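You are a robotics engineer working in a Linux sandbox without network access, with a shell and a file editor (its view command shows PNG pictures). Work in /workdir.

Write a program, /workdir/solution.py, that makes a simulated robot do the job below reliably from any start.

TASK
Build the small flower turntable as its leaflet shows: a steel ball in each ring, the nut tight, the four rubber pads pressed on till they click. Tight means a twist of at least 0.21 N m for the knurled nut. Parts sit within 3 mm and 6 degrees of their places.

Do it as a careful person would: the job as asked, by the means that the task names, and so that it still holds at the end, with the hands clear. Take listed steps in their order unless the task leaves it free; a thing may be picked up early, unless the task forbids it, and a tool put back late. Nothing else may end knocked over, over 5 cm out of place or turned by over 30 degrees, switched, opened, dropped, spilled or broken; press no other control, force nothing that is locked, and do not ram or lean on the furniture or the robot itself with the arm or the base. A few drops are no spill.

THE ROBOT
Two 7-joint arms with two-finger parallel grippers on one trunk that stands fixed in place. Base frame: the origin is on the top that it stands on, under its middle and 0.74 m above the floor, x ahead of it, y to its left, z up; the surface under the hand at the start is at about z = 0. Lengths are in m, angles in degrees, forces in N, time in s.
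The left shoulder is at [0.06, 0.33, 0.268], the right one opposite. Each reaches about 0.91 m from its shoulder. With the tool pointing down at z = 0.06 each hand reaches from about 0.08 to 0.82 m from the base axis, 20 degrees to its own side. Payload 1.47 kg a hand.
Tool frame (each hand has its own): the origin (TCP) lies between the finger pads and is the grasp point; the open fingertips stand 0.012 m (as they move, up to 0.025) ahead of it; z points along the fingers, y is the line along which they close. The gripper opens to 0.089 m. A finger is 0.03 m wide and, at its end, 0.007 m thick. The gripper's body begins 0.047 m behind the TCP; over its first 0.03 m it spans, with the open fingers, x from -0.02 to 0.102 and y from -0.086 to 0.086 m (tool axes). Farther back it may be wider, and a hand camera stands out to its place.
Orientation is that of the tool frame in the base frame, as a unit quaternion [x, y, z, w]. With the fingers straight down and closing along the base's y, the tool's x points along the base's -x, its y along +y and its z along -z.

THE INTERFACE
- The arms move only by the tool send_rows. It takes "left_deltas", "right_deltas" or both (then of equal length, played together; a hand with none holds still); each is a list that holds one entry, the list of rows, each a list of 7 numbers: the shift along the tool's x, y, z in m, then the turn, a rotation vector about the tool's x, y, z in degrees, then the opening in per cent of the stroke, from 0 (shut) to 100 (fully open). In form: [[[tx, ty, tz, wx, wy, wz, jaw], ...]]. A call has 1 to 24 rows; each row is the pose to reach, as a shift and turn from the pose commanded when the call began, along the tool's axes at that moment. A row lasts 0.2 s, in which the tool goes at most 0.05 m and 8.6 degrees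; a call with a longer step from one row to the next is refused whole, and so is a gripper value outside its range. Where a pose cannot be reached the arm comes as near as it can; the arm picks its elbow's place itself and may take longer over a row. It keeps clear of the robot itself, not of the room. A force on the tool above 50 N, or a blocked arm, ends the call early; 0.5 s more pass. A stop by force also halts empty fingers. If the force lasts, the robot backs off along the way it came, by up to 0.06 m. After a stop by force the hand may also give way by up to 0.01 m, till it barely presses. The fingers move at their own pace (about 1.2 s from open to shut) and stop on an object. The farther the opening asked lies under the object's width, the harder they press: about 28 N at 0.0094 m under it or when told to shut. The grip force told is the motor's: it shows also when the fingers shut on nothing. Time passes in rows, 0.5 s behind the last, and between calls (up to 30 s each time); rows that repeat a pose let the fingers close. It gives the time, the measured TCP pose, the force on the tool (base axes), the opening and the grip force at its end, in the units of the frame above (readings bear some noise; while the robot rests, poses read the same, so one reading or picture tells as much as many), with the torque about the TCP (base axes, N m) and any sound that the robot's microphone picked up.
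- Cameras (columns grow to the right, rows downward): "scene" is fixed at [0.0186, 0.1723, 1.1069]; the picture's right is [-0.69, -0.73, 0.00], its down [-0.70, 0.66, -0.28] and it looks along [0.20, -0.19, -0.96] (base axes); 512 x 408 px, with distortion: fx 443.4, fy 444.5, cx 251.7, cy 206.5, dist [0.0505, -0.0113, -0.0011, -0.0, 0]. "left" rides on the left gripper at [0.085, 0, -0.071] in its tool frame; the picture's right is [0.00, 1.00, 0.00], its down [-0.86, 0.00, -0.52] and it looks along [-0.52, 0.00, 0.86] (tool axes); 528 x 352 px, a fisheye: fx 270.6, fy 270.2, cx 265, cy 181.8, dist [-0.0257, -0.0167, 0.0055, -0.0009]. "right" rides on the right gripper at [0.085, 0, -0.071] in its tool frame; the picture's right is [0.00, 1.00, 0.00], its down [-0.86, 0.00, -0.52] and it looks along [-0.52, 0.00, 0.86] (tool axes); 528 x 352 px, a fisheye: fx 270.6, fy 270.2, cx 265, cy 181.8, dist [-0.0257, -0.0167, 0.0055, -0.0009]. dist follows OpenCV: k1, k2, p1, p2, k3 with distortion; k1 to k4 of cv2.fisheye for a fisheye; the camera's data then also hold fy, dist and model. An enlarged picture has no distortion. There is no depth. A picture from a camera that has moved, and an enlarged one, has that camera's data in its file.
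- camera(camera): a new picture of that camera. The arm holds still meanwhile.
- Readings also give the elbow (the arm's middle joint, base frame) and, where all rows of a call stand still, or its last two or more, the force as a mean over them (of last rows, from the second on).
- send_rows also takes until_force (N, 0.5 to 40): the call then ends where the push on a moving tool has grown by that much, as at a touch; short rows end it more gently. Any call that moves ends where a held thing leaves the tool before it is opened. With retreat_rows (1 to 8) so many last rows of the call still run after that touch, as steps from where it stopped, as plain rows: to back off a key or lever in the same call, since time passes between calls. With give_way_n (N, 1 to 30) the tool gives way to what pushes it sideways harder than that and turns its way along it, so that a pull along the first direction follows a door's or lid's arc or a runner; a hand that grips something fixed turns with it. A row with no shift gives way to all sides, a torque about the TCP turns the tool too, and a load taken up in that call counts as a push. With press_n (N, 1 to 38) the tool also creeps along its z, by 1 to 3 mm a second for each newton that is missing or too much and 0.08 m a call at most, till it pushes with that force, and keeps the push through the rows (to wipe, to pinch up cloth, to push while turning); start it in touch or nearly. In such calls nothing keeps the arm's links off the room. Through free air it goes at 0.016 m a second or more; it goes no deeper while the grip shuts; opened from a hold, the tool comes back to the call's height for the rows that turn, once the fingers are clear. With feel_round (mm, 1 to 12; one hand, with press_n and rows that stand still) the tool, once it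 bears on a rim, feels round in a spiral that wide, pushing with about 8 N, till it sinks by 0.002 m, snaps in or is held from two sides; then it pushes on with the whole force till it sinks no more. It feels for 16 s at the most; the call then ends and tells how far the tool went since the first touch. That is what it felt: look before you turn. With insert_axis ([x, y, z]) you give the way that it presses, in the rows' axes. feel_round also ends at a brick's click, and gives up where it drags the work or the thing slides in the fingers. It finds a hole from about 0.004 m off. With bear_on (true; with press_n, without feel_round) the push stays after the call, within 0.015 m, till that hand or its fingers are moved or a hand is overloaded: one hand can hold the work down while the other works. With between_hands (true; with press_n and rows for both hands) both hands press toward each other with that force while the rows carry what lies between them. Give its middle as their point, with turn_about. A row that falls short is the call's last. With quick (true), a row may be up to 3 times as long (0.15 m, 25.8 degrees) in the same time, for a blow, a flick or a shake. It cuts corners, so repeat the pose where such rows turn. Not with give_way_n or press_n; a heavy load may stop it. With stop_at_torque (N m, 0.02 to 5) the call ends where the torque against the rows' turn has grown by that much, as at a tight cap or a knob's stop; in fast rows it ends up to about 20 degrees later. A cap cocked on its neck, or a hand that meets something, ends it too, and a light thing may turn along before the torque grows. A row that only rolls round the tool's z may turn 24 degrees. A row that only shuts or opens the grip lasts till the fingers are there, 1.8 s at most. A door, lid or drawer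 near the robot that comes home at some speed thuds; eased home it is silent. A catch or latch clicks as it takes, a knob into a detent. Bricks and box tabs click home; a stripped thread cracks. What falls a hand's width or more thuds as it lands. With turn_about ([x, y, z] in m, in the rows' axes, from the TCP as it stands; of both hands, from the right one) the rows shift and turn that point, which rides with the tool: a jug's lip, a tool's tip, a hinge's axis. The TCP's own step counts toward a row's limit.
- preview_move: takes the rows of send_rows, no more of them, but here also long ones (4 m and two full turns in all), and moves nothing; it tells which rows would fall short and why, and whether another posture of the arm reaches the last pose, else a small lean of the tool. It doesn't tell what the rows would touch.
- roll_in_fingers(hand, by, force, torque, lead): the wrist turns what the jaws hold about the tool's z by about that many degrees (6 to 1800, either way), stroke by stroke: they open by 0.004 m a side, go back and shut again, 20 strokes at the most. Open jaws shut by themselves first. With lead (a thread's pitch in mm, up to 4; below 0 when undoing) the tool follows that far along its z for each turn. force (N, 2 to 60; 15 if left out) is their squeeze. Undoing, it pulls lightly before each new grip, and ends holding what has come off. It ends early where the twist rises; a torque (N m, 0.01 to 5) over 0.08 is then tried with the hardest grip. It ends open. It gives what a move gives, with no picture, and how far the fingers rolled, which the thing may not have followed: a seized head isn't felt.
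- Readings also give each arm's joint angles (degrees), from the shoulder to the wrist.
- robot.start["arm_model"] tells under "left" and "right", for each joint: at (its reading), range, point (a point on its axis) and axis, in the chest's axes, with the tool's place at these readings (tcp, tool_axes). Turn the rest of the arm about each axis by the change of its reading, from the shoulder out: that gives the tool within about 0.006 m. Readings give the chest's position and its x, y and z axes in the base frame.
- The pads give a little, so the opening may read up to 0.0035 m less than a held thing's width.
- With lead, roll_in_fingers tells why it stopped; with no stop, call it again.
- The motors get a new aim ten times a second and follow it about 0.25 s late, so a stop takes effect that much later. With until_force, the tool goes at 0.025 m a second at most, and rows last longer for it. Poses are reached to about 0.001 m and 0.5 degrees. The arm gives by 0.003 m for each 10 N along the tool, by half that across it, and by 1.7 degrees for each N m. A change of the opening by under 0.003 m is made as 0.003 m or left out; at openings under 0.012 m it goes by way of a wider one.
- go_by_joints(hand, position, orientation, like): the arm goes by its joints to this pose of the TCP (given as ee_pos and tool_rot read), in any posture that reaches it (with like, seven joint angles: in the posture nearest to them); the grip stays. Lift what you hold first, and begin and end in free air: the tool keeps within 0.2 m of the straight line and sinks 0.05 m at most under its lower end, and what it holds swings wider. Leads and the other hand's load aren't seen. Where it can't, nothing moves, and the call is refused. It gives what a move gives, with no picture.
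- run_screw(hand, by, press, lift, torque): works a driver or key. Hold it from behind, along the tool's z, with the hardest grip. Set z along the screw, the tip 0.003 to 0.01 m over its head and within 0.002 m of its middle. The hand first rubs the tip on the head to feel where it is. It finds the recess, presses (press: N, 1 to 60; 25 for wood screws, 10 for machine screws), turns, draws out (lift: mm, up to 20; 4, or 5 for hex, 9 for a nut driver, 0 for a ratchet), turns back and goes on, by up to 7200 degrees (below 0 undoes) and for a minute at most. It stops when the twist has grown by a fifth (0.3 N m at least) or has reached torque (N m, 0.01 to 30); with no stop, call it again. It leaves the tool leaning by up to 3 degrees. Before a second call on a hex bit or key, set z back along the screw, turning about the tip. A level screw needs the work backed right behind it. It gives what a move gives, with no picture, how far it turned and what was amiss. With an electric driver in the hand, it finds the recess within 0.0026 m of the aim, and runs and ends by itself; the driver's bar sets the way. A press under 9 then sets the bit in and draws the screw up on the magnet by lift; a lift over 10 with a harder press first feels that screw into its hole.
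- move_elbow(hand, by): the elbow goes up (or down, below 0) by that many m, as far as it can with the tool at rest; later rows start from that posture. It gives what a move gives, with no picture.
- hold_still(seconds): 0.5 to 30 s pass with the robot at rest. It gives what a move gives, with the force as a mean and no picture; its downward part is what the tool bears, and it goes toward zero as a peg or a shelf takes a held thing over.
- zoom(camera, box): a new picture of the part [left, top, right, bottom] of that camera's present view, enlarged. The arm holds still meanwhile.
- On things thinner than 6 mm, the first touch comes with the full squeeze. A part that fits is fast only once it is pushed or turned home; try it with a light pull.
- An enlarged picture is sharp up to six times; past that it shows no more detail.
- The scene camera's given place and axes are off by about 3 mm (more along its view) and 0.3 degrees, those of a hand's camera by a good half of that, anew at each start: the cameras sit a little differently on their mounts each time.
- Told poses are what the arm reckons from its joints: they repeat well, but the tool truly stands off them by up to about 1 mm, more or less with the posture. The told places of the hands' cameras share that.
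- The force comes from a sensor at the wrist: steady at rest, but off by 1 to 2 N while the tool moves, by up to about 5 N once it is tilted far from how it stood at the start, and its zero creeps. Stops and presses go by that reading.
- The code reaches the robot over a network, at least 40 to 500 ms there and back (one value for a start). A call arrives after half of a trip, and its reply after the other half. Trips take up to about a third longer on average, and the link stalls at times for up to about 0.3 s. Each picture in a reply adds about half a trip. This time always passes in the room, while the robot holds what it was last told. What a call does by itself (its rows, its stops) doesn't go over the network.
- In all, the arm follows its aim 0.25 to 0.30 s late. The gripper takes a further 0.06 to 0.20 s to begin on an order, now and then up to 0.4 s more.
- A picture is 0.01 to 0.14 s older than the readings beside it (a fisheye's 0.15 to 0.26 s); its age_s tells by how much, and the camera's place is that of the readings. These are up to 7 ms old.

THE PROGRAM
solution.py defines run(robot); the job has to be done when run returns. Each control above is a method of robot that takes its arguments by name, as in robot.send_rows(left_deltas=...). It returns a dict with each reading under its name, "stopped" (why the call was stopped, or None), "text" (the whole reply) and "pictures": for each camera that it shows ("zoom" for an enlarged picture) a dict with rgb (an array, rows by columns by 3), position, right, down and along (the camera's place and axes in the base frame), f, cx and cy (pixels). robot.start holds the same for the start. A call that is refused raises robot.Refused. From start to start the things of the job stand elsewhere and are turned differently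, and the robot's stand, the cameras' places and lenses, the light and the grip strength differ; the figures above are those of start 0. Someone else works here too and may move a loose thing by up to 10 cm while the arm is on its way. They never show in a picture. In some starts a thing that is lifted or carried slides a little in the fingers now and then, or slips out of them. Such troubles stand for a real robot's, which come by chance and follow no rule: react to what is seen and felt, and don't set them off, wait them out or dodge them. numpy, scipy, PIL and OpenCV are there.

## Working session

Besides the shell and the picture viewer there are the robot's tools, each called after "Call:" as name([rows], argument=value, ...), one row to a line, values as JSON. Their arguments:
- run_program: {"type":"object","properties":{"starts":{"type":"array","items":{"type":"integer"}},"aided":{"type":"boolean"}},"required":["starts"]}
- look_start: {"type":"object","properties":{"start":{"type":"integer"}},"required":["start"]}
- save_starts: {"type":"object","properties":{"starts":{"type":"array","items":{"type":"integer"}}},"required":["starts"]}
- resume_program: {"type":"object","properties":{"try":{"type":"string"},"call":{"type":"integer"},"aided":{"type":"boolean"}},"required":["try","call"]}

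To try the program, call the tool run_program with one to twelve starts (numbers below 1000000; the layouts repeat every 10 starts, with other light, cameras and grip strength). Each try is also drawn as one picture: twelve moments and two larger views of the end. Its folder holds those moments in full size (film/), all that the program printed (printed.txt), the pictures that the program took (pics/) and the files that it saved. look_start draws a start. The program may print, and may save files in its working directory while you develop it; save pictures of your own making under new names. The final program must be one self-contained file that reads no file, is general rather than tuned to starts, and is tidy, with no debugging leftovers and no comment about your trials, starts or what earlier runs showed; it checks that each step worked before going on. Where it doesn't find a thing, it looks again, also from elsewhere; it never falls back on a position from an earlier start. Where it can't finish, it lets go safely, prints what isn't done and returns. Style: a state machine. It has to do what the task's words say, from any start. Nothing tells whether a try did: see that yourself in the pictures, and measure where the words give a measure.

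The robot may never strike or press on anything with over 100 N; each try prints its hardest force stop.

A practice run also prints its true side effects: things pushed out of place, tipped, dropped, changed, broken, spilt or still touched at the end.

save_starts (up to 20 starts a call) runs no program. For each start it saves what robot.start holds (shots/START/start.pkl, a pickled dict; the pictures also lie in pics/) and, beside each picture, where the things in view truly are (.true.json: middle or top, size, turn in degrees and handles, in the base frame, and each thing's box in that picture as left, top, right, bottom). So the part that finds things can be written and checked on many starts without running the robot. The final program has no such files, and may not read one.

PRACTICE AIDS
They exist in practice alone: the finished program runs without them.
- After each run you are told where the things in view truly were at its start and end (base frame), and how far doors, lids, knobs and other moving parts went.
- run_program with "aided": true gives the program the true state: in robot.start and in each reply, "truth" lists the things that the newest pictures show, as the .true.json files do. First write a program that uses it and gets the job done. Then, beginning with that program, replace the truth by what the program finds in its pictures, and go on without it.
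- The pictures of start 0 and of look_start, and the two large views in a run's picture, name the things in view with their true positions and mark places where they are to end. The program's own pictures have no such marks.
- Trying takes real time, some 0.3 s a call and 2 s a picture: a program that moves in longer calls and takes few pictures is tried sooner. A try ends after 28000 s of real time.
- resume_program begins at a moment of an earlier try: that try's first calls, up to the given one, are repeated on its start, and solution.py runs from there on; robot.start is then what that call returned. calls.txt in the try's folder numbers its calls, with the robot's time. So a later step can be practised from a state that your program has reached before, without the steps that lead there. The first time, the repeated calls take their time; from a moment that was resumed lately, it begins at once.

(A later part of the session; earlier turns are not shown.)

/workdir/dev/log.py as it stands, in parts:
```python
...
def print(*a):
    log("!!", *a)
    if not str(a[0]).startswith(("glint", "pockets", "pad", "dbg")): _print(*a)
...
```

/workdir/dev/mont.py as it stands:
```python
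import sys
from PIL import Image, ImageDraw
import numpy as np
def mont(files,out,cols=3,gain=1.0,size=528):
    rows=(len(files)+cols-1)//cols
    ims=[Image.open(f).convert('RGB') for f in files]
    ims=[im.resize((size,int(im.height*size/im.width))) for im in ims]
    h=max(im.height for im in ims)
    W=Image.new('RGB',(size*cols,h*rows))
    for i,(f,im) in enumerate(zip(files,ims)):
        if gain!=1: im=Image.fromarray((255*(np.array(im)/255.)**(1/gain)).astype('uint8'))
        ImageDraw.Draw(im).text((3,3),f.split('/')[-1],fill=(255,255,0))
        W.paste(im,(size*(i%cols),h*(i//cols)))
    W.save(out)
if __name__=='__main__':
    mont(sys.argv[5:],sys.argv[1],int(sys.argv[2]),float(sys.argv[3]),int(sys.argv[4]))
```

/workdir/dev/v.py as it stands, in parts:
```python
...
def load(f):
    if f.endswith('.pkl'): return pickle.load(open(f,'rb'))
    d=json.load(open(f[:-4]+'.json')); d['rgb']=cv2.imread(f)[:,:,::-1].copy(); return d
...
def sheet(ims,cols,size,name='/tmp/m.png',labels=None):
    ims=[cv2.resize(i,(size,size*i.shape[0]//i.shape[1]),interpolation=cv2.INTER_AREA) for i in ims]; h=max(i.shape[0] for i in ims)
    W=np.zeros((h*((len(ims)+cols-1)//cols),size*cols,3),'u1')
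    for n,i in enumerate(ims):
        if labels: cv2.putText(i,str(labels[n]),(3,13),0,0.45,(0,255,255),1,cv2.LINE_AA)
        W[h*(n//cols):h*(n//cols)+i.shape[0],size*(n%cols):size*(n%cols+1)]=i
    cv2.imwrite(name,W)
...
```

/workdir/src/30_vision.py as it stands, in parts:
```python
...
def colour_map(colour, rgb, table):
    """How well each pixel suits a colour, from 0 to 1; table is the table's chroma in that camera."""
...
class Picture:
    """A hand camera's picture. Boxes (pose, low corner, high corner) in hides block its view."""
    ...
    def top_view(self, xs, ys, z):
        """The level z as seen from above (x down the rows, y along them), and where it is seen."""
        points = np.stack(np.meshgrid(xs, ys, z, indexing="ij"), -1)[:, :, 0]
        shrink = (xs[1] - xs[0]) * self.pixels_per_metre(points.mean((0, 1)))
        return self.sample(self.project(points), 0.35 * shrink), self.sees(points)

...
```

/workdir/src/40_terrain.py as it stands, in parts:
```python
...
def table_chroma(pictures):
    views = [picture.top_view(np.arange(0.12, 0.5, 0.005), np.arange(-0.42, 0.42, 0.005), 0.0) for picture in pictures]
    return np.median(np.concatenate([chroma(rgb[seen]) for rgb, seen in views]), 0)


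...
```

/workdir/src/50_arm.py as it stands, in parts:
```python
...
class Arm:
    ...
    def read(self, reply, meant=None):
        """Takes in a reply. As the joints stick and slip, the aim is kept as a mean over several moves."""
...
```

```bash
cd /workdir; sed -n 1,330p src/60_job.py
```

```text
# ---------------------------------------------------------------- telling parts in pictures

FLAT = vec(0.01, 0.01, 0.0002, 0, 0, 10)
GOOD_FIT = 0.55
BALL_GLINT = 0.28


def variants(shape, pose, span=None, step=3.0):
    """The pose turned about its own axis through span degrees, or through the shape's whole period."""
    if not shape.period:
        return [pose]
    span = min(span or shape.period, shape.period)
    return [Pose(pose.p, pose.R @ turn(z=angle)) for angle in np.arange(-span / 2, span / 2 + 0.1, step)]


def resting_ways(shape, place):
    """Groups of poses in which the shape may have come to rest at the place."""
    ways = [variants(shape, Pose(place), step=5.0)]
    if shape in (BUSH, PAD):
        ways.append([shape.resting(place, turn(z=angle) @ turn(y=90)) for angle in range(0, 180, 12)])
    return ways


def locate(shape, pose, picture, reach, span=None, freedom=LEVEL):
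    """Finds the shape within reach of pose."""
    cell = 0.002 if shape.radius > 0.02 else 0.0007
    rough = match(shape, variants(shape, pose, span), [picture], reach, cell)[0]
    found = fit(shape, rough.pose, [picture], freedom, 1.5 * cell)
    if shape is BALL:
        found.score *= glint(picture, found.pose) > BALL_GLINT
    return found


def glint(picture, pose):
    """How far small bright spots stand out within the outline of a ball at this pose: a polished ball mirrors the lamps."""
    middle = BALL.middle(pose)
    steps = 0.0005 * np.arange(-20, 21)
    grid = np.stack(np.meshgrid(steps, steps, 0.0), -1)[:, :, 0]
    pixels = picture.project(middle + grid @ swing(UP, unit(picture.camera.p - middle)).T)
    light = np.log(picture.sample(pixels, 0.0003 * picture.pixels_per_metre(middle)).mean(-1) + 8)
    spots = cv2.morphologyEx(light, cv2.MORPH_TOPHAT, cv2.getStructuringElement(cv2.MORPH_ELLIPSE, (13, 13)))
    return np.quantile(spots[norm(grid) < 0.005], 0.97)


def sits_at(shape, pose, picture):
    if shape is BALL:
        return glint(picture, pose) > BALL_GLINT
    found = fit(shape, pose, [picture], vec(0.001, 0.001, 0.0005, 0, 0, 2), 0.0015)
    return found.score > 0.5 and norm(found.pose.p - pose.p) < 0.003


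# ---------------------------------------------------------------- the job

@dataclass(eq=False)
class Thing:
    shape: Shape
    pose: Pose
    holder: "Thing" = None                          # the block, for a ball in one of its pockets
    tried: list = field(default_factory=list)       # tool axes of the grips tried on it so far


@dataclass
class Handling:
    count: int
    width: float        # between the fingers
    play: float         # how much wider the fingers open round it
    tip: float          # the fingertips' height over its foot
    rim: float          # its foot's height where it meets the spindle, bush, ring or peg
    seat: float         # its foot's height when it is home


PARTS = {
    BUSH: Handling(1, 0.018, 0.014, 0.012, SPINDLE_TOP, BASE_TOP),
    CAGE: Handling(1, 0.034, 0.008, 0.0064, 0.049, BASE_TOP),
    BALL: Handling(8, 0.016, 0.012, 0.0036, 0.029, BASE_TOP),
    DISC: Handling(1, 0.036, 0.016, 0.002, 0.049, 0.036),
    WASHER: Handling(1, 0.028, 0.012, 0.001, SPINDLE_TOP, 0.049),
    NUT: Handling(1, 0.030, 0.012, 0.001, SPINDLE_TOP, 0.057),
    PAD: Handling(4, 0.024, 0.012, 0.008, PEG_TOP, DISC_TOP),
}
PIN_TIP = Shape("pin", "plain", 0.004, 0.0, solids=[([(0.004, -0.005), (0.004, -0.0011), (0.0029, 0)], ORIGIN)])
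THREAD_START = 0.064
THREAD_PITCH_MM = 1.25
TIGHTENING_TORQUE = 0.3
SQUEEZE = 0.0105
HOVER = 0.06
MOST_TRIES = 8


class State(Enum):
    SURVEY = auto()
    CALIBRATE = auto()
    INSPECT = auto()
    SEARCH = auto()
    APPROACH = auto()
    PICK = auto()
    MOUNT = auto()
    TIGHTEN = auto()
    PRESS = auto()
    SET_DOWN = auto()
    RECOVER = auto()
    FINISHED = auto()


class Job:
    def __init__(self, robot):
        self.arms = [Arm(robot, "right"), Arm(robot, "left")]
        self.arm = None                             # the one at work; the other is parked
        self.room = 0.0
        self.centre = None                          # the middle of the base's foot
        self.levels = {}                            # the table's height there, as each arm reckons it
        self.turns = {CAGE: 0.0, DISC: 0.0}
        self.loose = []
        self.mounted = {shape: set() for shape in PARTS}
        self.nut_tight = False
        self.clicked = set()                        # the pegs whose pads are pressed home
        self.kind = BUSH                            # the kind of part being worked on
        self.part, self.grip = None, None
        self.last_seen = None
        self.tries, self.best = 0, 0

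    # ---- what is known

    def seat(self, shape, index=0):
        offset = ORIGIN
        if shape is BALL:
            offset = turn(z=self.turns[CAGE]) @ RINGS[index]
        if shape is PAD:
            offset = turn(z=self.turns[DISC]) @ PEGS[index]
        return Pose(self.centre + offset + UP * PARTS[shape].seat, turn(z=self.turns.get(shape, 0)))

    def terrain(self, without=None):
        stack = [Thing(shape, self.seat(shape, index)) for shape in PARTS for index in self.mounted[shape]]
        things = [Thing(BASE, Pose(self.centre))] + stack + self.loose
        return Terrain([thing for thing in things if thing is not without], self.room)

    def relocate(self, thing, pose):
        change = pose @ thing.pose.inv()
        for other in self.loose:
            if thing in (other, other.holder):
                other.pose = change @ other.pose

    def forget(self, thing):
        self.loose = [other for other in self.loose if thing not in (other, other.holder)]
        self.last_seen = thing.pose.p

    def add(self, shape, pose):
        thing = Thing(shape, pose)
        self.loose.append(thing)
        if shape is TRAY and len(self.mounted[BALL]) < len(RINGS):
            self.loose += [Thing(BALL, pose @ Pose(pocket), thing) for pocket in POCKETS]

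    def undone(self):
        left = [f"{shape.name} ({how.count - len(self.mounted[shape])} to go)"
                for shape, how in PARTS.items() if len(self.mounted[shape]) < how.count]
        return left + ["tightening the nut"] * (not self.nut_tight) + ["pressing the pads home"] * (len(self.clicked) < len(PEGS))

    # ---- getting about

    def park(self, arm):
        sense = arm.joints.sense
        goal = Pose(vec(0.30, -0.33 * sense, 0.52), tool_axes(-90 * sense))
        if arm.pose.p[2] < 0.34:
            arm.travel(Pose(vec(0.33, -0.22 * sense, 0.40), goal.R), self.terrain())
        arm.jump(goal)

    def take(self, arm):
        if self.arm not in (None, arm):
            self.park(self.arm)
        self.arm = arm

    def go(self, pose):
        self.arm.travel(pose, self.terrain())

    def cheapest(self, options, opening, terrain, give=0.0, above=HOVER):
        """Of options (price, arm, pose, ...), the cheapest that has room and is in reach, also from above."""
        def total(price, arm, pose, *_):
            spin = arm.joints.spin(pose)
            return (price + terrain.crowding(pose, opening, give) + 2 * ramp(abs(spin), 140, 170)
                    + abs(spin - arm.joints.spin(arm.pose)) / 200)

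        for price, arm, pose, *rest in sorted(((total(*option), *option[1:]) for option in options), key=lambda o: o[0]):
            if price < np.inf and all(arm.joints.allows(arm.joints.solve(pose.shifted(UP * z))) for z in (0, above)):
                return arm, pose, *rest
        raise Trouble("there is no room or reach for the hand")

    def detour(self, arm, point):
        """A price for using this arm at this point."""
        return 3 * (arm is not self.arm) + 60 * max(0.0, arm.joints.sense * point[1] - 0.06)

    def hover(self, point, arms, lean=0.0, anchor=ORIGIN):
        """Brings the anchor, a point in the tool frame, to the point, with any of the arms and any yaw."""
        turned = [tool_axes(yaw, lean) for yaw in range(0, 360, 15)]
        options = [(self.detour(arm, point), arm, Pose(point - R @ anchor, R)) for arm in arms for R in turned]
        arm, pose = self.cheapest(options, STROKE, self.terrain(), above=0.0)
        self.take(arm)
        self.go(pose)

    # ---- looking for things

    def sweep(self, shape, near, levels):
        """Looks for the shape from above, first round near and then all over the table."""
        grid = [vec(x, y, 0) for x in (0.17, 0.37, 0.55) for y in np.arange(-0.5, 0.51, 0.2)]
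        for spot in [vec(*near[:2], 0)] + sorted(grid, key=lambda spot: norm(spot - near)):
            try:
                self.hover(spot + UP * 0.42, self.arms, -14, CAMERA.p)
            except Trouble:
                continue
            self.arm.set_fingers(STROKE)
            pose = self.pick_out(shape, spot, levels)
            if pose:
                return pose
        raise Trouble(f"the {shape.name} is nowhere to be seen")

    def pick_out(self, shape, spot, levels):
        picture = self.arm.look(spot, 0.15 + shape.radius)
        terrain = self.terrain()
        small = shape.radius < 0.02
        guesses = []
        for level in levels:
            for poses in resting_ways(shape, spot + UP * level):
                for guess in match(shape, poses, [picture], 0.15, 0.0012 if small else 0.003, 25 if small else 2):
                    middle = shape.middle(guess.pose)
                    if not small or abs(terrain.under(middle) - level) < 0.004 and terrain.under(middle, 0.004) < level + 0.008:
                        guesses.append(guess)
        for guess in sorted(guesses, key=lambda guess: -guess.score)[:4]:
            if guess.score > 0.2:
                close = self.arm.look(shape.middle(guess.pose), shape.radius + 0.02)
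                found = self.identify(shape, guess.pose, close, 0.006)
                if found.score > GOOD_FIT + 0.1:
                    return found.pose
        return None

    @staticmethod
    def identify(shape, pose, picture, reach):
        """Locates a loose thing; a large one may lean, and a pad may have either end up or ahead."""
        found = locate(shape, pose, picture, reach, 24)
        if shape is PAD:
            middle = shape.middle(found.pose)
            other = fit(shape, Pose(2 * middle - found.pose.p, found.pose.R @ turn(y=180)), [picture], window=0.001)
            return other if other.score > found.score + 0.03 else found
        if shape in (CAGE, DISC) and found.score < 0.8:
            leaning = fit(shape, found.pose, [picture], ANY_WAY, 0.008)
            return leaning if leaning.score > found.score + 0.1 else found
        return found

    # ---- states

    def survey(self):
        """Looks over the table from high up and maps the parts and the room."""
        self.take(None)
        for arm in sorted(self.arms, key=lambda arm: arm.joints.outreach(arm.angles), reverse=self.tries % 2):
            arm.set_fingers(STROKE)
            arm.tuck(0.42)
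            self.park(arm)
        pictures = []
        for arm in self.arms:
            own = []
            for y, lean in ((0.0, -12), (0.17, -10), (0.32, -8)):
                R = tool_axes(-90 * arm.joints.sense, lean)
                arm.jump(Pose(vec(0.32 + 0.02 * (self.tries % 3), -y * arm.joints.sense, 0.44) - R @ CAMERA.p, R))
                own.append(arm.overview())
            arm.table = table_chroma(own)
            for picture in own:
                picture.table = arm.table
            pictures += own
            self.park(arm)

        def candidates(shape, z=0.0, cell=0.003, count=1):
            poses = variants(shape, Pose(vec(0.33, 0, z)), step=5.0)
            return [found.pose for found in match(shape, poses, pictures, (0.29, 0.58), cell, count) if found.score > 0.2]

        turntable = candidates(DISC_FACE, PARTS[DISC].seat) if self.mounted[DISC] else candidates(BASE)
        if not turntable:
            raise Trouble("the base isn't in sight")
        self.centre, self.loose = vec(*turntable[0].p[:2], 0), []
        for shape in (CAGE, DISC, TRAY):
            for pose in candidates(shape) if not self.mounted.get(shape) else ():
                self.add(shape, pose)
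        self.room = room_heights(pictures, self.loose + [Thing(BASE, Pose(self.centre))])
        between_walls = Terrain.YS[self.room[np.searchsorted(Terrain.XS, 0.1)] == 0]
        for arm in self.arms:
            arm.joints.elbow_room = 0.015 + np.max(-arm.joints.sense * between_walls, initial=0.435)
        for shape in (NUT, BUSH, PAD, WASHER):
            terrain = self.terrain()
            clear = [pose for pose in candidates(shape, 0.0, 0.0015, 40) if terrain.under(pose.p, 0.012) < 0.005]
            for pose in clear[:PARTS[shape].count - len(self.mounted[shape])]:
                self.add(shape, pose)
        return State.CALIBRATE

    def calibrate(self):
        """Finds how a hand's camera truly sits: feels the base's height, then sees it from three sides."""
        arm = next((arm for arm in self.arms[::-1] if arm not in self.levels), None)
        if arm is None:
            return State.INSPECT

        def sight(radius):
            arm.call("hold_still", seconds=0.5)
            picture = arm.look(self.centre + UP * BASE_TOP, radius)
            found = locate(BASE, Pose(self.centre), picture, 0.02, freedom=ANY_WAY)
            if found.score < GOOD_FIT:
                self.centre = self.sweep(BASE, self.centre, [0.0]).p
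                raise Trouble("the base has been moved")
            return picture, found.pose.p

        self.hover(self.centre + UP * 0.17, [arm])
        first, self.centre = sight(0.11)
        feel = Pose(vec(*self.centre[:2], BASE_TOP + fingertip(0.04)), tool_axes(arm.pose.yaw))
        arm.opening = 0.04
        arm.move(feel.shifted(UP * 0.06))
        if not arm.lower(feel.p[2] - 0.005) or abs(arm.pose.p[2] - feel.p[2]) > 0.004:
            raise Trouble("the base's top wasn't felt at its height")
        level = self.centre[2] = arm.pose.p[2] - fingertip(arm.gap) - BASE_TOP
        arm.rise(0.07)
        arm.set_fingers(STROKE)
        pictures, terrain = [first], self.terrain()
        for spin in (-115, 0, 115):
            pose = Pose(self.centre + UP * 0.115, tool_axes(arm.joints.azimuth(self.centre) - 180 - spin))
            if terrain.crowding(pose, STROKE) < 4:
                arm.jump(pose)
                pictures.append(sight(0.09)[0])
        found = fit(BASE, Pose(self.centre), pictures, vec(0.01, 0.01, 0, 0.3, 0.3, 0), 0.005,
                    mount_freedom=vec(0.002, 0.002, 0.003, 0.2, 0.2, 0.2))
        if found.score < 0.7:
            raise Trouble("the pictures of the base don't agree")
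        arm.mount, self.levels[arm] = arm.mount @ found.mount, level
        return State.CALIBRATE

    def inspect(self):
        """Looks at the turntable from above and takes from the picture where it is and what is on it."""
```

```bash
cd /workdir; sed -n 331,800p src/60_job.py; cat dev/log.py
```

```text
        self.hover(self.centre + UP * 0.16, [self.arm] if self.arm else self.arms)
        self.centre[2] = self.levels[self.arm]
        picture = self.arm.look(self.centre + UP * 0.035, 0.105)
        covered = bool(self.mounted[DISC])
        top, pose = (DISC_FACE, self.seat(DISC)) if covered else (BASE, Pose(self.centre))
        found = locate(top, pose, picture, 0.012, freedom=FLAT)
        if found.score < 0.45:
            if covered and self.kind is DISC:
                self.mounted[DISC].clear()
            else:
                self.centre[:2] = self.sweep(top, self.centre, [pose.p[2]]).p[:2]
            raise Trouble("the turntable isn't as it was left")
        self.centre[:2] = found.pose.p[:2]
        if covered:
            self.turns[DISC] = found.pose.yaw
        elif self.kind in (CAGE, BALL, DISC):
            self.turns[CAGE] = locate(CAGE, self.seat(CAGE), picture, 0.004, freedom=FLAT).pose.yaw
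        expected = len(self.mounted[self.kind])
        for shape in {self.kind, BALL if self.kind is DISC and not covered else self.kind}:
            self.mounted[shape] = {index for index in range(PARTS[shape].count)
                                   if sits_at(shape, self.seat(shape, index), picture)}
        if len(self.mounted[self.kind]) < expected:
            self.last_seen = self.centre.copy()
            raise Trouble(f"a {self.kind.name} isn't in its place")
        progress = sum(map(len, self.mounted.values()))
        if progress > self.best:
            self.best, self.tries = progress, 0
        self.clicked &= self.mounted[PAD]
        if self.mounted[PAD] - self.clicked:
            return State.PRESS
        due = [shape for shape, how in PARTS.items() if len(self.mounted[shape]) < how.count]
        if not due:
            return State.FINISHED
        self.kind = due[0]
        return State.APPROACH

    def search(self):
        """Looks for a part that isn't where it was, or has fallen."""
        shape = self.kind
        if shape is BALL and not any(thing.shape is TRAY for thing in self.loose):
            shape = TRAY
        levels = [0.0]
        if shape.radius < 0.02:
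            levels += [DISC.height, DISC_TOP if self.mounted[DISC] else BASE_TOP]
        self.add(shape, self.sweep(shape, self.centre if self.last_seen is None else self.last_seen, levels))
        return State.APPROACH

    def approach(self):
        """Chooses the next part and a grip for it, and looks at it from right above that grip."""
        shape, how = self.kind, PARTS[self.kind]
        known = [thing for thing in self.loose if thing.shape is shape]
        if not known:
            return State.SEARCH
        self.part = part = min(known, key=lambda thing: (len(thing.tried), thing.holder is not None, -thing.pose.p[0]))
        arm, grip = self.plan_grip(part)
        if arm is not self.arm:
            self.take(arm)
            return State.INSPECT
        arm.opening = how.width + how.play
        self.go(grip.shifted(UP * HOVER))
        before, target = part.pose, part.holder or part
        picture = arm.look(target.shape.middle(target.pose), target.shape.radius + 0.018)
        found = self.identify(target.shape, target.pose, picture, 0.014)
        if found.score < GOOD_FIT:
            print(f"The {target.shape.name} isn't where it was; looking for it.")
            self.forget(target)
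            self.tries += 1
            return State.SEARCH
        self.relocate(target, found.pose if 3 < found.pose.tilt < 45 else found.pose.at_height(
            found.pose.p[2] + target.shape.middle(target.pose)[2] - target.shape.middle(found.pose)[2]))
        if part.holder and not sits_at(BALL, part.pose, picture):
            self.loose.remove(part)
            return State.APPROACH
        self.grip = part.pose @ before.inv() @ grip
        if norm(self.grip.p - grip.p) > 0.008 or norm(turn_vector(part.pose.R @ before.R.T)) > 6:
            return State.APPROACH
        return State.PICK

    def plan_grip(self, part):
        shape, how, pose = part.shape, PARTS[part.shape], part.pose
        foot = shape.points(pose)[:, 2].min()
        lying = 45 < pose.tilt < 135
        ways = [(yaw, lean) for yaw in range(0, 360, 10) for lean in (0, 6, 12, 18, 22)]
        if lying:
            ahead = bearing(-pose.R[:, 2])
            ways = [(yaw, lean) for yaw in (ahead, ahead + 180)[:1 + (shape is BUSH)] for lean in (24, 18, 12)]
        elif shape.radius > 0.02:
            ways = [(yaw, 0) for yaw in pose.yaw + np.arange(0, 360, 180 if shape is DISC else 15)]
        options = []
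        for yaw, lean in ways:
            R = tool_axes(yaw, lean)
            grip = Pose(shape.middle(pose) - R @ vec(-0.003 if lying else min(lean / 1500, 0.008), 0, fingertip(how.width) - 0.004), R)
            grip.p[2] += foot + (0.001 if lying else how.tip) - lowest_finger(grip, how.width)
            if 3 < pose.tilt < 45:
                R = swing(UP, pose.R[:, 2]) @ R
                grip = Pose(pose @ (UP * how.tip) - R @ (UP * fingertip(how.width)), R)
            price = (24 - lean if lying or pose.tilt > 135 else lean) / 2
            price += sum(3 for earlier in part.tried if norm(turn_vector(R @ earlier.T)) < 25)
            options += [(price + self.detour(arm, grip.p), arm, grip) for arm in self.arms]
        return self.cheapest(options, how.width + how.play, self.terrain(part), 0.001)

    def pick(self):
        """Feels for what the part stands on, grips the part at a known height over that and lifts it."""
        arm, part, grip = self.arm, self.part, self.grip
        shape, how = part.shape, PARTS[part.shape]
        part.tried.append(grip.R)
        heights = shape.points(part.pose)[:, 2]
        ends = grip @ np.concatenate([box_surface(*box, 0.004) for box in finger_boxes(arm.opening)[:2]])
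        floor = heights.min() + 0.006 if shape is CAGE else self.terrain(part).under(ends).max()
        touch = grip.shifted(UP * (floor - lowest_finger(grip, arm.opening)))
        arm.settle(touch.shifted(UP * (heights.max() + 0.004 - floor)))
        error = ORIGIN
        if 3 < part.pose.tilt < 45 or floor < heights.min() - 0.002:
            if arm.lower(grip.p[2]) and arm.pose.p[2] > grip.p[2] + 0.002:
                raise Trouble(f"the fingers didn't get down beside the {shape.name}")
        elif arm.lower(touch.p[2] - 0.004) and abs(arm.pose.p[2] - touch.p[2]) < 0.003:
            error = UP * (lowest_finger(arm.pose, arm.gap) - floor)
        else:
            raise Trouble(f"the fingers didn't get down beside the {shape.name}")
        arm.move(grip.shifted(error))
        arm.set_fingers(how.width - SQUEEZE)
        if not -0.004 < arm.gap - how.width < 0.0015:
            raise Trouble(f"the fingers didn't close on the {shape.name}")
        held = arm.pose.inv() @ part.pose.shifted(error)
        if shape is BALL:
            held = Pose(BALL.middle(held) + UP * BALL.radius, FINGERS_DOWN)
        held.p[1] = 0.0
        self.forget(part)
        arm.load, arm.load_width = Thing(shape, held), how.width
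        arm.rise(0.016)
        return State.MOUNT if part.pose.tilt < 3 else State.SET_DOWN

    def mount(self):
        """Carries the part over its place, lines the two up by a close picture and lowers it home."""
        arm, load = self.arm, self.arm.load
        shape, how = load.shape, PARTS[load.shape]
        options = [(0.0, arm, Pose(self.seat(shape, index).p, turn(z=angle)) @ load.pose.inv(), index)
                   for index in set(range(how.count)) - self.mounted[shape]
                   for angle in self.turns[CAGE] + np.arange(0, 360, 45 if shape is DISC else 15)]
        _, home, index = self.cheapest(options, how.width + 0.008, self.terrain(), 0.008)
        seat = self.seat(shape, index)

        def with_foot_at(height):
            return home.shifted(UP * (height - how.seat))

        wide_bore = shape in (CAGE, DISC)
        over = with_foot_at(SPINDLE_TOP + 0.008 if wide_bore else how.rim + 0.03)
        self.go(over)
        arm.settle(over)
        if wide_bore and arm.lower(with_foot_at(how.rim + 0.003).p[2]):
            raise Trouble(f"the {shape.name} doesn't go over the spindle")
        tip = seat.p + UP * ((SPINDLE_TOP if wide_bore else how.rim) - how.seat)
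        expected = arm.pose @ load.pose
        picture = arm.look((tip + shape.middle(expected)) / 2, 0.04 if shape is BALL else 0.03)
        found = fit(shape, expected, [picture], vec(0.002, 0.002, 0.0003, 0.5, 0.5, 2 * wide_bore))
        if shape is not BALL:
            if found.score < 0.4 or norm(found.pose.p - expected.p) > 0.003:
                raise Trouble(f"the {shape.name} has slid in the fingers")
            load.pose = arm.pose.inv() @ found.pose
        mark, mark_pose = (CAGE, self.seat(CAGE)) if shape is BALL else (PIN_TIP, Pose(tip))
        found = fit(mark, mark_pose, [picture], vec(0.001, 0.001, 0, 0, 0, 2 * (shape is BALL)), 0.002)
        if found.score < 0.4:
            raise Trouble(f"the {mark.name} isn't under the {shape.name}")
        home = home.shifted((found.pose @ mark_pose.inv() @ seat).p - (home @ load.pose).p)
        arm.settle(with_foot_at(how.rim + 0.003))
        self.insert(with_foot_at(THREAD_START) if shape is NUT else home)
        if wide_bore:
            self.turns[shape] = (arm.pose @ load.pose).yaw
        self.mounted[shape].add(index)
        arm.load = None
        if shape is NUT:
            return State.TIGHTEN
        arm.set_fingers(how.width + 0.008)
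        arm.rise(0.04)
        return State.INSPECT

    def insert(self, home):
        arm = self.arm
        reached = home.p[2] + {BALL: 0.009, PAD: 0.004}.get(arm.load.shape, 0.0025)
        arm.lower(home.p[2] - 0.003, 4.0)
        for spiral in (2, 3, 5):
            if arm.pose.p[2] > reached:
                arm.send([arm.aim] * 2, press_n=8, feel_round=spiral)
        if arm.pose.p[2] > reached:
            raise Trouble(f"the {arm.load.shape.name} doesn't go home")

    def press(self):
        """Presses a pad that sits on its peg home with the shut fingertips."""
        arm, index = self.arm, min(self.mounted[PAD] - self.clicked)
        top = self.seat(PAD, index).p + UP * PAD.height
        arm.opening = 0.0
        self.hover(top + UP * 0.015, [arm], anchor=UP * fingertip(0.0))
        if not arm.lower(top[2] + fingertip(0.0) - 0.004):
            raise Trouble("the pad wasn't felt on its peg")
        print("dbg touch", (arm.pose.p[2] - fingertip(arm.gap) - top[2]) * 1000)
        arm.heard = ""
        for force in (22.0, 34.0):
            if "snap" not in arm.heard:
                arm.lower(arm.pose.p[2] - 0.018, force)
        print("dbg pressed", arm.heard, (arm.pose.p[2] - fingertip(arm.gap) - top[2]) * 1000)
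        self.clicked.add(index)
        arm.rise(0.03)
        arm.opening = 0.04
        return State.INSPECT

    def tighten(self):
        arm = self.arm
        for _ in range(6):
            arm.read(arm.call("roll_in_fingers", hand=arm.side, by=1080, force=15,
                              torque=TIGHTENING_TORQUE, lead=THREAD_PITCH_MM))
            if arm.stopped:
                break
        self.nut_tight = "torque asked for" in arm.stopped
        arm.opening = PARTS[NUT].width + PARTS[NUT].play
        arm.rise(0.04)
        return State.INSPECT

    def set_down(self):
        """Stands the held part on a free spot of the table, to be taken afresh."""
        arm, load = self.arm, self.arm.load
        shape, how = load.shape, PARTS[load.shape]
        terrain = self.terrain()
        spots = vec(*itertools.product(np.arange(0.18, 0.56, 0.02), np.arange(-0.42, 0.43, 0.02), (0.0,)))
        free = [spot for spot in spots if terrain.under(spot + ring_points(shape.radius + 0.004), 0.008).max() == 0
                and terrain.under(spot, 0.024) == 0]
        free.sort(key=lambda spot: norm(spot - arm.pose.p))
        now = arm.pose.R @ load.pose.R
        if shape is BUSH and (load.pose.R[0, 2] < -0.5 or now[2, 2] < -0.5):
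            load.pose = load.pose @ Pose(UP * shape.height, turn(y=180))
        tool = swing(load.pose.R[:, 2], UP)
        if Pose(ORIGIN, tool).tilt < 135:
            tool = tool_axes(0, -56)
        options = []
        for spot, angle in itertools.product(free[:120:3], range(0, 360, 20)):
            R = turn(z=angle) @ tool
            pose = shape.resting(spot, R @ load.pose.R) @ load.pose.inv()
            options.append((10 * norm(spot - arm.pose.p), arm, pose, spot))
        _, pose, spot = self.cheapest(options, how.width + how.play, terrain, 0.004)
        self.go(pose.shifted(UP * 0.02))
        arm.lower(pose.p[2] - 0.008)
        arm.load, self.last_seen = None, spot
        upright = (pose @ load.pose).tilt < 30
        arm.set_fingers(how.width + how.play)
        arm.rise(0.05)
        if upright:
            self.add(shape, Pose(spot, turn(z=(pose @ load.pose).yaw)))
        return State.APPROACH

    def recover(self):
        """Gets the hand clear after a mishap and has another look."""
        self.tries += 1
        arm = self.arm
        if arm and arm.load:
            arm.rise(max(0.01, SPINDLE_TOP + 0.015 - arm.load.shape.points(arm.pose @ arm.load.pose)[:, 2].min()))
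            return State.SET_DOWN
        if arm and arm.pose.p[2] < 0.13:
            self.last_seen = arm.pose.p
            arm.set_fingers(max(arm.opening, arm.gap + 0.008))
            arm.rise(0.14 - arm.pose.p[2])
        if self.tries > MOST_TRIES:
            return State.FINISHED
        return State.SURVEY if self.centre is None or self.tries % 3 == 0 else State.CALIBRATE

    def run(self):
        state = State.SURVEY
        while state is not State.FINISHED and self.tries <= MOST_TRIES + 3:
            try:
                state = getattr(self, state.name.lower())()
            except Trouble as trouble:
                print(f"{state.name}: {trouble}.")
                state = State.RECOVER
        try:
            self.take(None)
        except Trouble as trouble:
            print(f"While parking: {trouble}.")
        print("Not done: " + ", ".join(self.undone()) + "." if self.undone() else "The turntable is built.")


def run(robot):
    Job(robot).run()


# ---- development log
import time as _time
np.set_printoptions(precision=2, suppress=True, linewidth=200)
_LOG = open("log.txt", "w"); _N = [0]; _T = [0.0]; _print = print
def log(*a): _print(*a, file=_LOG, flush=True)
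def print(*a):
    log("!!", *a)
    if not str(a[0]).startswith(("glint", "pockets", "pad", "dbg")): _print(*a)
_fit = fit
def fit(shape, pose, pictures, *a, **k):
    f = _fit(shape, pose, pictures, *a, **k); _N[0] += 1
    log(f"    fit#{_N[0]} {shape.name} score {f.score:.2f} at {f.pose.p*1000} moved {(f.pose.p-pose.p)*1000} yaw {f.pose.yaw:.1f} tilt {f.pose.tilt:.1f}" + (f" mount {f.mount.p*1000} {turn_vector(f.mount.R)}" if norm(f.mount.p) else ""))
    pic = pictures[-1]; im = pic.rgb[:, :, ::-1].astype("u1").copy()
    placed = pic.camera @ f.mount.inv() @ pic.camera.inv() @ f.pose
    pts, px, ac, found = pic.find_edges(shape, placed, 0.0005)
    for (u, v), ok in zip(pic.project(placed @ pts), found):
        cv2.circle(im, (int(u*16), int(v*16)), 16, (0, 255, 0) if ok else (0, 0, 255), -1, cv2.LINE_AA, 4)
    cv2.imwrite(f"f{_N[0]:03d}_{shape.name[:6].replace(' ','')}.jpg", im)
    return f
_call = Arm.call
def _logged(self, control, **k):
    r = _call(self, control, **k)
    if "time" in r:
        _T[0] = r["time"]; s = self.side; rows = k.get(s + "_deltas", [[]])[0]
        opts = {a: b for a, b in k.items() if a in ("until_force", "press_n", "feel_round", "by", "torque")}
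        log(f"  {r['time']:6.1f} {s[0]} {control[:5]} n={len(rows)} {opts or ''} p={vec(*r[s+'_ee_pos'])*1000} gap={r[s+'_finger_gap']*1000:.1f} F={r[s+'_ft_force']} sw={r[s+'_joint angles'][0]-r[s+'_joint angles'][2]:.0f} q4,7={[round(r[s+'_joint angles'][i]) for i in (3,6)]} out={self.joints.outreach(vec(*r[s+'_joint angles'])):.3f} {(r['stopped'] or '').replace('the force on the tool changed by as much as was asked','TOUCH')[:90]} {r.get('heard') or ''}")
    return r
Arm.call = _logged
def _wrap(name):
    f = getattr(Job, name)
    def g(self):
        log(f"== {name} {self.kind.name} t={_T[0]}")
        out = f(self)
        if name == "survey":
            for t in self.loose: t.shape is not BALL and log("    ", t.shape.name, t.pose.p*1000, round(t.pose.yaw))
            cv2.imwrite("terrain.png", (np.sqrt(self.terrain().heights()/0.35)*255).astype("u1")[::-1, ::-1])
        return out
    setattr(Job, name, g)
for _s in State:
    if hasattr(Job, _s.name.lower()): _wrap(_s.name.lower())

_glint = glint
def glint(picture, pose):
    g = _glint(picture, pose); log(f"    glint {g:.2f} at {pose.p*1000}"); return g
```

```bash
cd /workdir; ls runs/020_start23 | head -30; ls runs/020_start23/pics | head; ls shots/3 shots/3/* | head -30; cat dev/v.py
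```

```text
calls.txt
f001_base.jpg
f002_base.jpg
f003_base.jpg
f004_base.jpg
f005_base.jpg
f006_base.jpg
f007_base.jpg
f008_base.jpg
f009_base.jpg
f010_base.jpg
f011_base.jpg
f012_bush.jpg
f013_bush.jpg
f014_bush.jpg
f015_pin.jpg
f016_base.jpg
f017_bush.jpg
f018_base.jpg
f019_cage.jpg
f020_cage.jpg
f021_cage.jpg
f022_cage.jpg
f023_pin.jpg
f024_base.jpg
f025_cage.jpg
f026_cage.jpg
f027_base.jpg
f028_cage.jpg
f029_ballb.jpg
000_left.json
000_left.png
000_right.json
000_right.png
000_scene.json
000_scene.png
011_right.json
011_right.png
013_right.json
013_right.png
shots/3/start.pkl

shots/3:
pics
start.pkl

shots/3/pics:
000_left.json
000_left.png
000_left.true.json
000_right.json
000_right.png
000_right.true.json
000_scene.json
000_scene.png
000_scene.true.json
import sys,json,glob,pickle,time,os
exec(''.join(open(f).read() for f in sorted(glob.glob('/workdir/src/*.py'))))
np.set_printoptions(precision=4,suppress=True,linewidth=170)
def load(f):
    if f.endswith('.pkl'): return pickle.load(open(f,'rb'))
    d=json.load(open(f[:-4]+'.json')); d['rgb']=cv2.imread(f)[:,:,::-1].copy(); return d
def truth(s):
    T=[]
    for f in glob.glob(f'/workdir/shots/{s}/pics/*.true.json'):
        for t in json.load(open(f))['things']:
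            if not any(t['name']==u['name'] and t['centre']==u['centre'] for u in T): T.append(t)
    B=np.array([t['centre'] for t in T if t['name']=='steel ball'])
    if len(B)==8 and not any(t['name']=='ball block' for t in T):
        c=B.mean(0); ax=np.linalg.svd((B-c)[:,:2])[2][1]
        T.append(dict(name='ball block',centre=[c[0],c[1],0.007],foot_top_z=[0,0.014],yaw=bearing(ax)))
    return T
NAMES={'base':'green spindle base','bush':'brass bush','cage':'ball cage','ball':'steel ball','ball block':'ball block','disc':'plywood disc','washer':'thick washer','nut':'knurled nut','pad':'rubber pad'}
def overlay(pic,items,k=1.0,gain=1.0):
    im=(255*(pic.rgb[:,:,::-1]/255)**(1/gain)).astype('u1'); im=cv2.resize(im,None,fx=k,fy=k,interpolation=cv2.INTER_CUBIC)
    for shape,pose in items:
        pts,px,ac,found=pic.find_edges(shape,pose,0.0005)
        for (u,v),f in zip(pic.project(pose@pts),found):
            cv2.circle(im,(int(((u+.5)*k-.5)*16),int(((v+.5)*k-.5)*16)),14,(0,255,0) if f else (0,0,255),-1,cv2.LINE_AA,4)
    return im
def sheet(ims,cols,size,name='/tmp/m.png',labels=None):
    ims=[cv2.resize(i,(size,size*i.shape[0]//i.shape[1]),interpolation=cv2.INTER_AREA) for i in ims]; h=max(i.shape[0] for i in ims)
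    W=np.zeros((h*((len(ims)+cols-1)//cols),size*cols,3),'u1')
    for n,i in enumerate(ims):
        if labels: cv2.putText(i,str(labels[n]),(3,13),0,0.45,(0,255,255),1,cv2.LINE_AA)
        W[h*(n//cols):h*(n//cols)+i.shape[0],size*(n%cols):size*(n%cols+1)]=i
    cv2.imwrite(name,W)
def residuals(S,pose,p,w=0.001):
    res={}
    pts,px,ac,ok=p.find_edges(S,pose,w)
    pr=p.project(pose@pts); out=unit(p.project(pose@(pts+1e-4*unit(pts*(1,1,0))))-pr)
    d=((px-pr)*out).sum(1)/p.pixels_per_metre(pose.p)*1000
    for q,dd,o in zip(pts,d,ok):
        if o: res.setdefault((float(round(norm(q[:2])*1000,1)),float(round(q[2]*1000,1))),[]).append(dd)
    return {a:(len(b),round(float(np.median(b)),2)) for a,b in sorted(res.items()) if len(b)>8}
```

```bash
cd /workdir; python3 dev/mont.py /tmp/m.png 4 1.0 400 $(for s in 0 1 2 3 4 5 6 7 8 9; do echo shots/$s/pics/000_scene.png; done); ls runs/020_start23/pics | head -12
```

```text
000_left.json
000_left.png
000_right.json
000_right.png
000_scene.json
000_scene.png
011_right.json
011_right.png
013_right.json
013_right.png
016_right.json
016_right.pngTraceback (most recent call last):
  File "/workdir/dev/mont.py", line 16, in <module>
    mont(sys.argv[5:],sys.argv[1],int(sys.argv[2]),float(sys.argv[3]),int(sys.argv[4]))
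    ~~~~^^^^^^^^^^^^^^^^^^^^^^^^^^^^^^^^^^^^^^^^^^^^^^^^^^^^^^^^^^^^^^^^^^^^^^^^^^^^^^^
  File "/workdir/dev/mont.py", line 6, in mont
    ims=[Image.open(f).convert('RGB') for f in files]
         ~~~~~~~~~~^^^
    fp = builtins.open(filename, "rb")
FileNotFoundError: [Errno 2] No such file or directory: 'shots/7/pics/000_scene.png'
```

View /tmp/m.png

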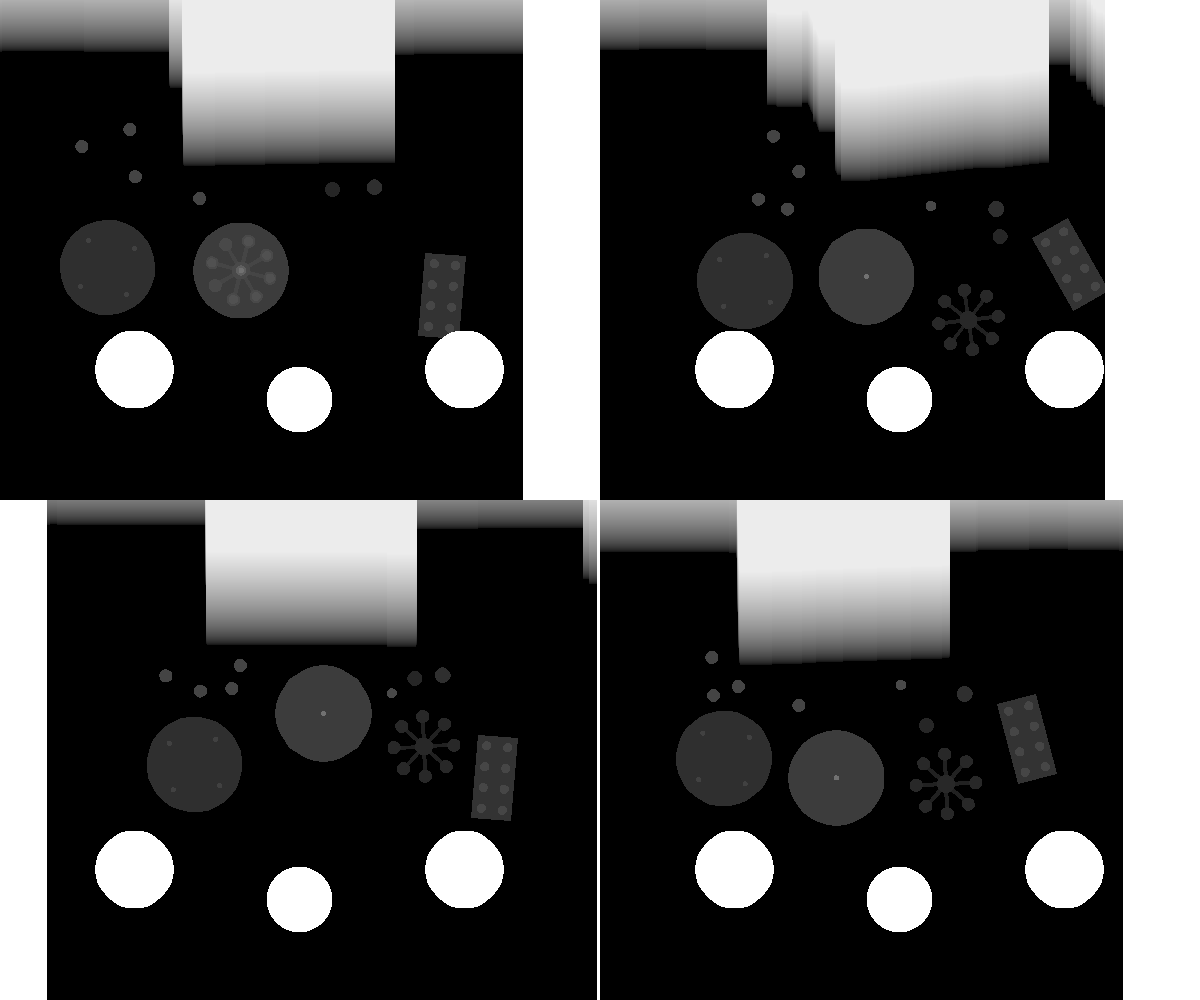

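```bash
cd /workdir; python3 dev/mont.py /tmp/m.png 3 1.0 500 runs/020_start23/pics/000_scene.png runs/020_start23/pics/011_right.png $(ls runs/020_start23/pics/0[01]*_right.png | sed -n 3,4p) $(ls runs/020_start20/pics/0[012]*_right.png | sed -n 3,4p); ls runs/020_start23/pics/0[012]*png
```

```text
runs/020_start23/pics/000_left.png
runs/020_start23/pics/000_right.png
runs/020_start23/pics/000_scene.png
runs/020_start23/pics/011_right.png
runs/020_start23/pics/013_right.png
runs/020_start23/pics/016_right.png
runs/020_start23/pics/019_left.png
runs/020_start23/pics/022_left.png
runs/020_start23/pics/024_left.png
```

View /tmp/m.png

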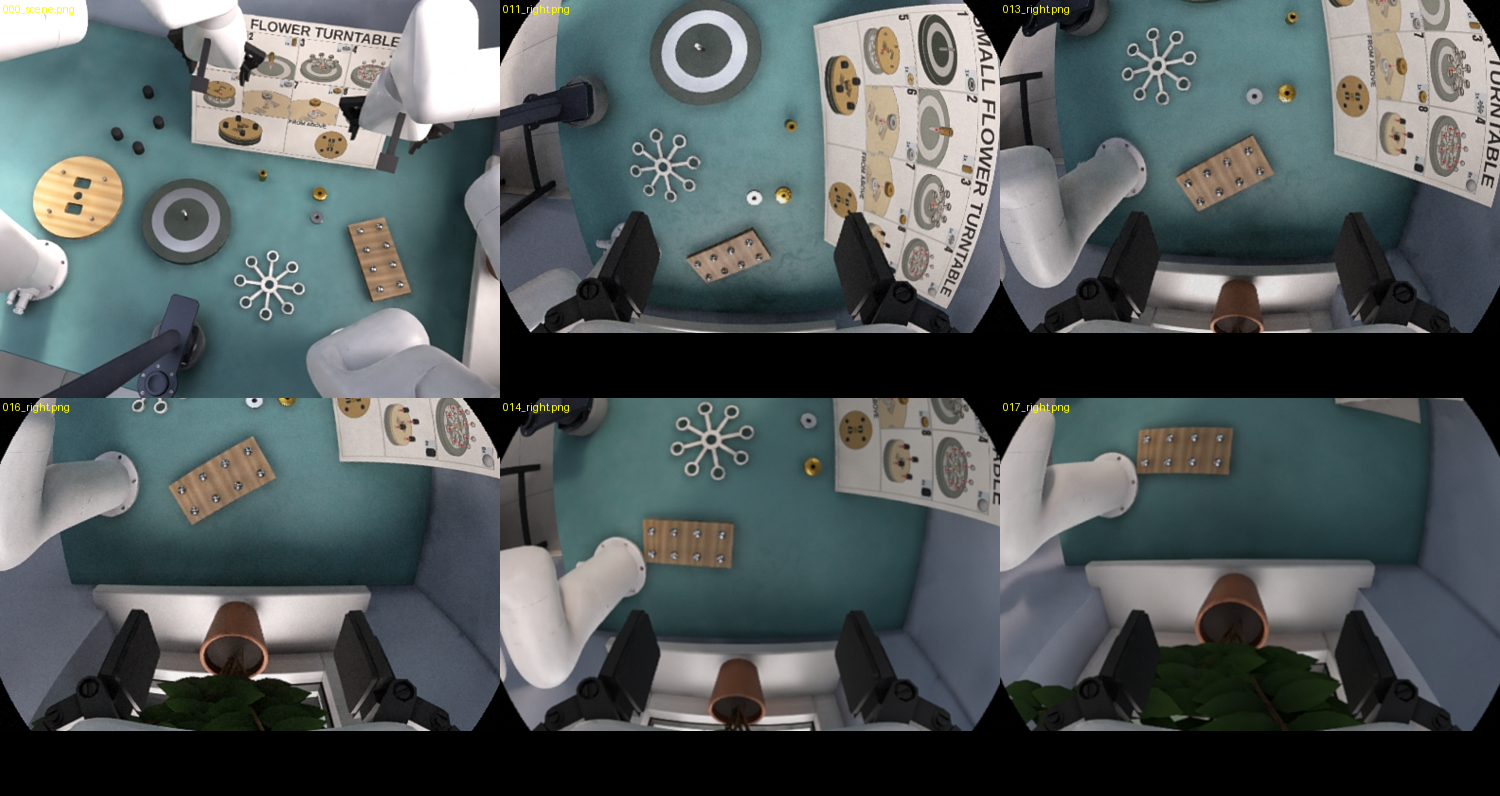

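```bash
cd /workdir; cat > /tmp/t1.py <<'E'
exec(open('/workdir/dev/v.py').read())
ims=[]
for run in ['020_start23','020_start20','020_start28','020_start24']:
    fs=sorted(glob.glob(f'runs/{run}/pics/0[0-2]*_right.png'))[1:4]
    pics=[Picture(load(f)) for f in fs]
    t=table_chroma(pics); print(run,t)
    xs=np.arange(-0.1,0.75,0.002); ys=np.arange(-0.7,-0.2,0.002)
    for p in pics[2:]:
        p.table=t
        rgb,seen=p.top_view(xs,ys,0.0)
        m=colour_map('table',cv2.blur(rgb,(3,3)),t)
        im=(255*(rgb[:,:,::-1]/255)**0.6).astype('u1').copy()
        for y in np.arange(-0.7,-0.2,0.05): 
            j=int((y+0.7)/0.002); im[::6,j]=(0,255,255)
        ims.append(im[::-1,::-1].copy()); ims.append(cv2.cvtColor((m*255).astype('u1'),8)[::-1,::-1].copy())
        i=np.searchsorted(xs,0.3); print([(round(y,3),rgb[i,j].round().tolist()) for j,y in enumerate(ys) if -0.53<y<-0.42 and j%5==0])
sheet(ims,8,200)
E
python3 /tmp/t1.py
```

```text
020_start23 [-0.2537  0.0143]
[(np.float64(-0.53), [25.0, 37.0, 41.0]), (np.float64(-0.52), [29.0, 44.0, 46.0]), (np.float64(-0.51), [32.0, 49.0, 51.0]), (np.float64(-0.5), [36.0, 52.0, 55.0]), (np.float64(-0.49), [37.0, 55.0, 57.0]), (np.float64(-0.48), [34.0, 52.0, 54.0]), (np.float64(-0.47), [38.0, 58.0, 60.0]), (np.float64(-0.46), [43.0, 64.0, 67.0]), (np.float64(-0.45), [50.0, 70.0, 74.0]), (np.float64(-0.44), [54.0, 79.0, 81.0]), (np.float64(-0.43), [62.0, 85.0, 89.0])]
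020_start20 [-0.3132  0.0169]
[(np.float64(-0.53), [68.0, 45.0, 35.0]), (np.float64(-0.52), [64.0, 42.0, 33.0]), (np.float64(-0.51), [92.0, 88.0, 88.0]), (np.float64(-0.5), [85.0, 84.0, 85.0]), (np.float64(-0.49), [91.0, 93.0, 94.0]), (np.float64(-0.48), [23.0, 36.0, 38.0]), (np.float64(-0.47), [28.0, 45.0, 48.0]), (np.float64(-0.46), [34.0, 52.0, 55.0]), (np.float64(-0.45), [36.0, 54.0, 57.0]), (np.float64(-0.44), [37.0, 56.0, 58.0]), (np.float64(-0.43), [36.0, 56.0, 58.0])]
020_start28 [-0.3439  0.0649]
[(np.float64(-0.53), [64.0, 44.0, 36.0]), (np.float64(-0.52), [56.0, 39.0, 32.0]), (np.float64(-0.51), [97.0, 93.0, 98.0]), (np.float64(-0.5), [87.0, 89.0, 94.0]), (np.float64(-0.49), [93.0, 97.0, 103.0]), (np.float64(-0.48), [27.0, 45.0, 50.0]), (np.float64(-0.47), [31.0, 53.0, 59.0]), (np.float64(-0.46), [39.0, 60.0, 66.0]), (np.float64(-0.45), [41.0, 62.0, 68.0]), (np.float64(-0.44), [41.0, 62.0, 68.0]), (np.float64(-0.43), [40.0, 61.0, 68.0])]
020_start24 [-0.3436  0.0334]
[(np.float64(-0.53), [61.0, 87.0, 92.0]), (np.float64(-0.52), [64.0, 91.0, 93.0]), (np.float64(-0.51), [69.0, 97.0, 100.0]), (np.float64(-0.5), [72.0, 99.0, 102.0]), (np.float64(-0.49), [74.0, 102.0, 107.0]), (np.float64(-0.48), [75.0, 106.0, 110.0]), (np.float64(-0.47), [78.0, 109.0, 113.0]), (np.float64(-0.46), [80.0, 108.0, 114.0]), (np.float64(-0.45), [72.0, 99.0, 104.0]), (np.float64(-0.44), [89.0, 99.0, 94.0]), (np.float64(-0.43), [149.0, 129.0, 106.0])]
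```

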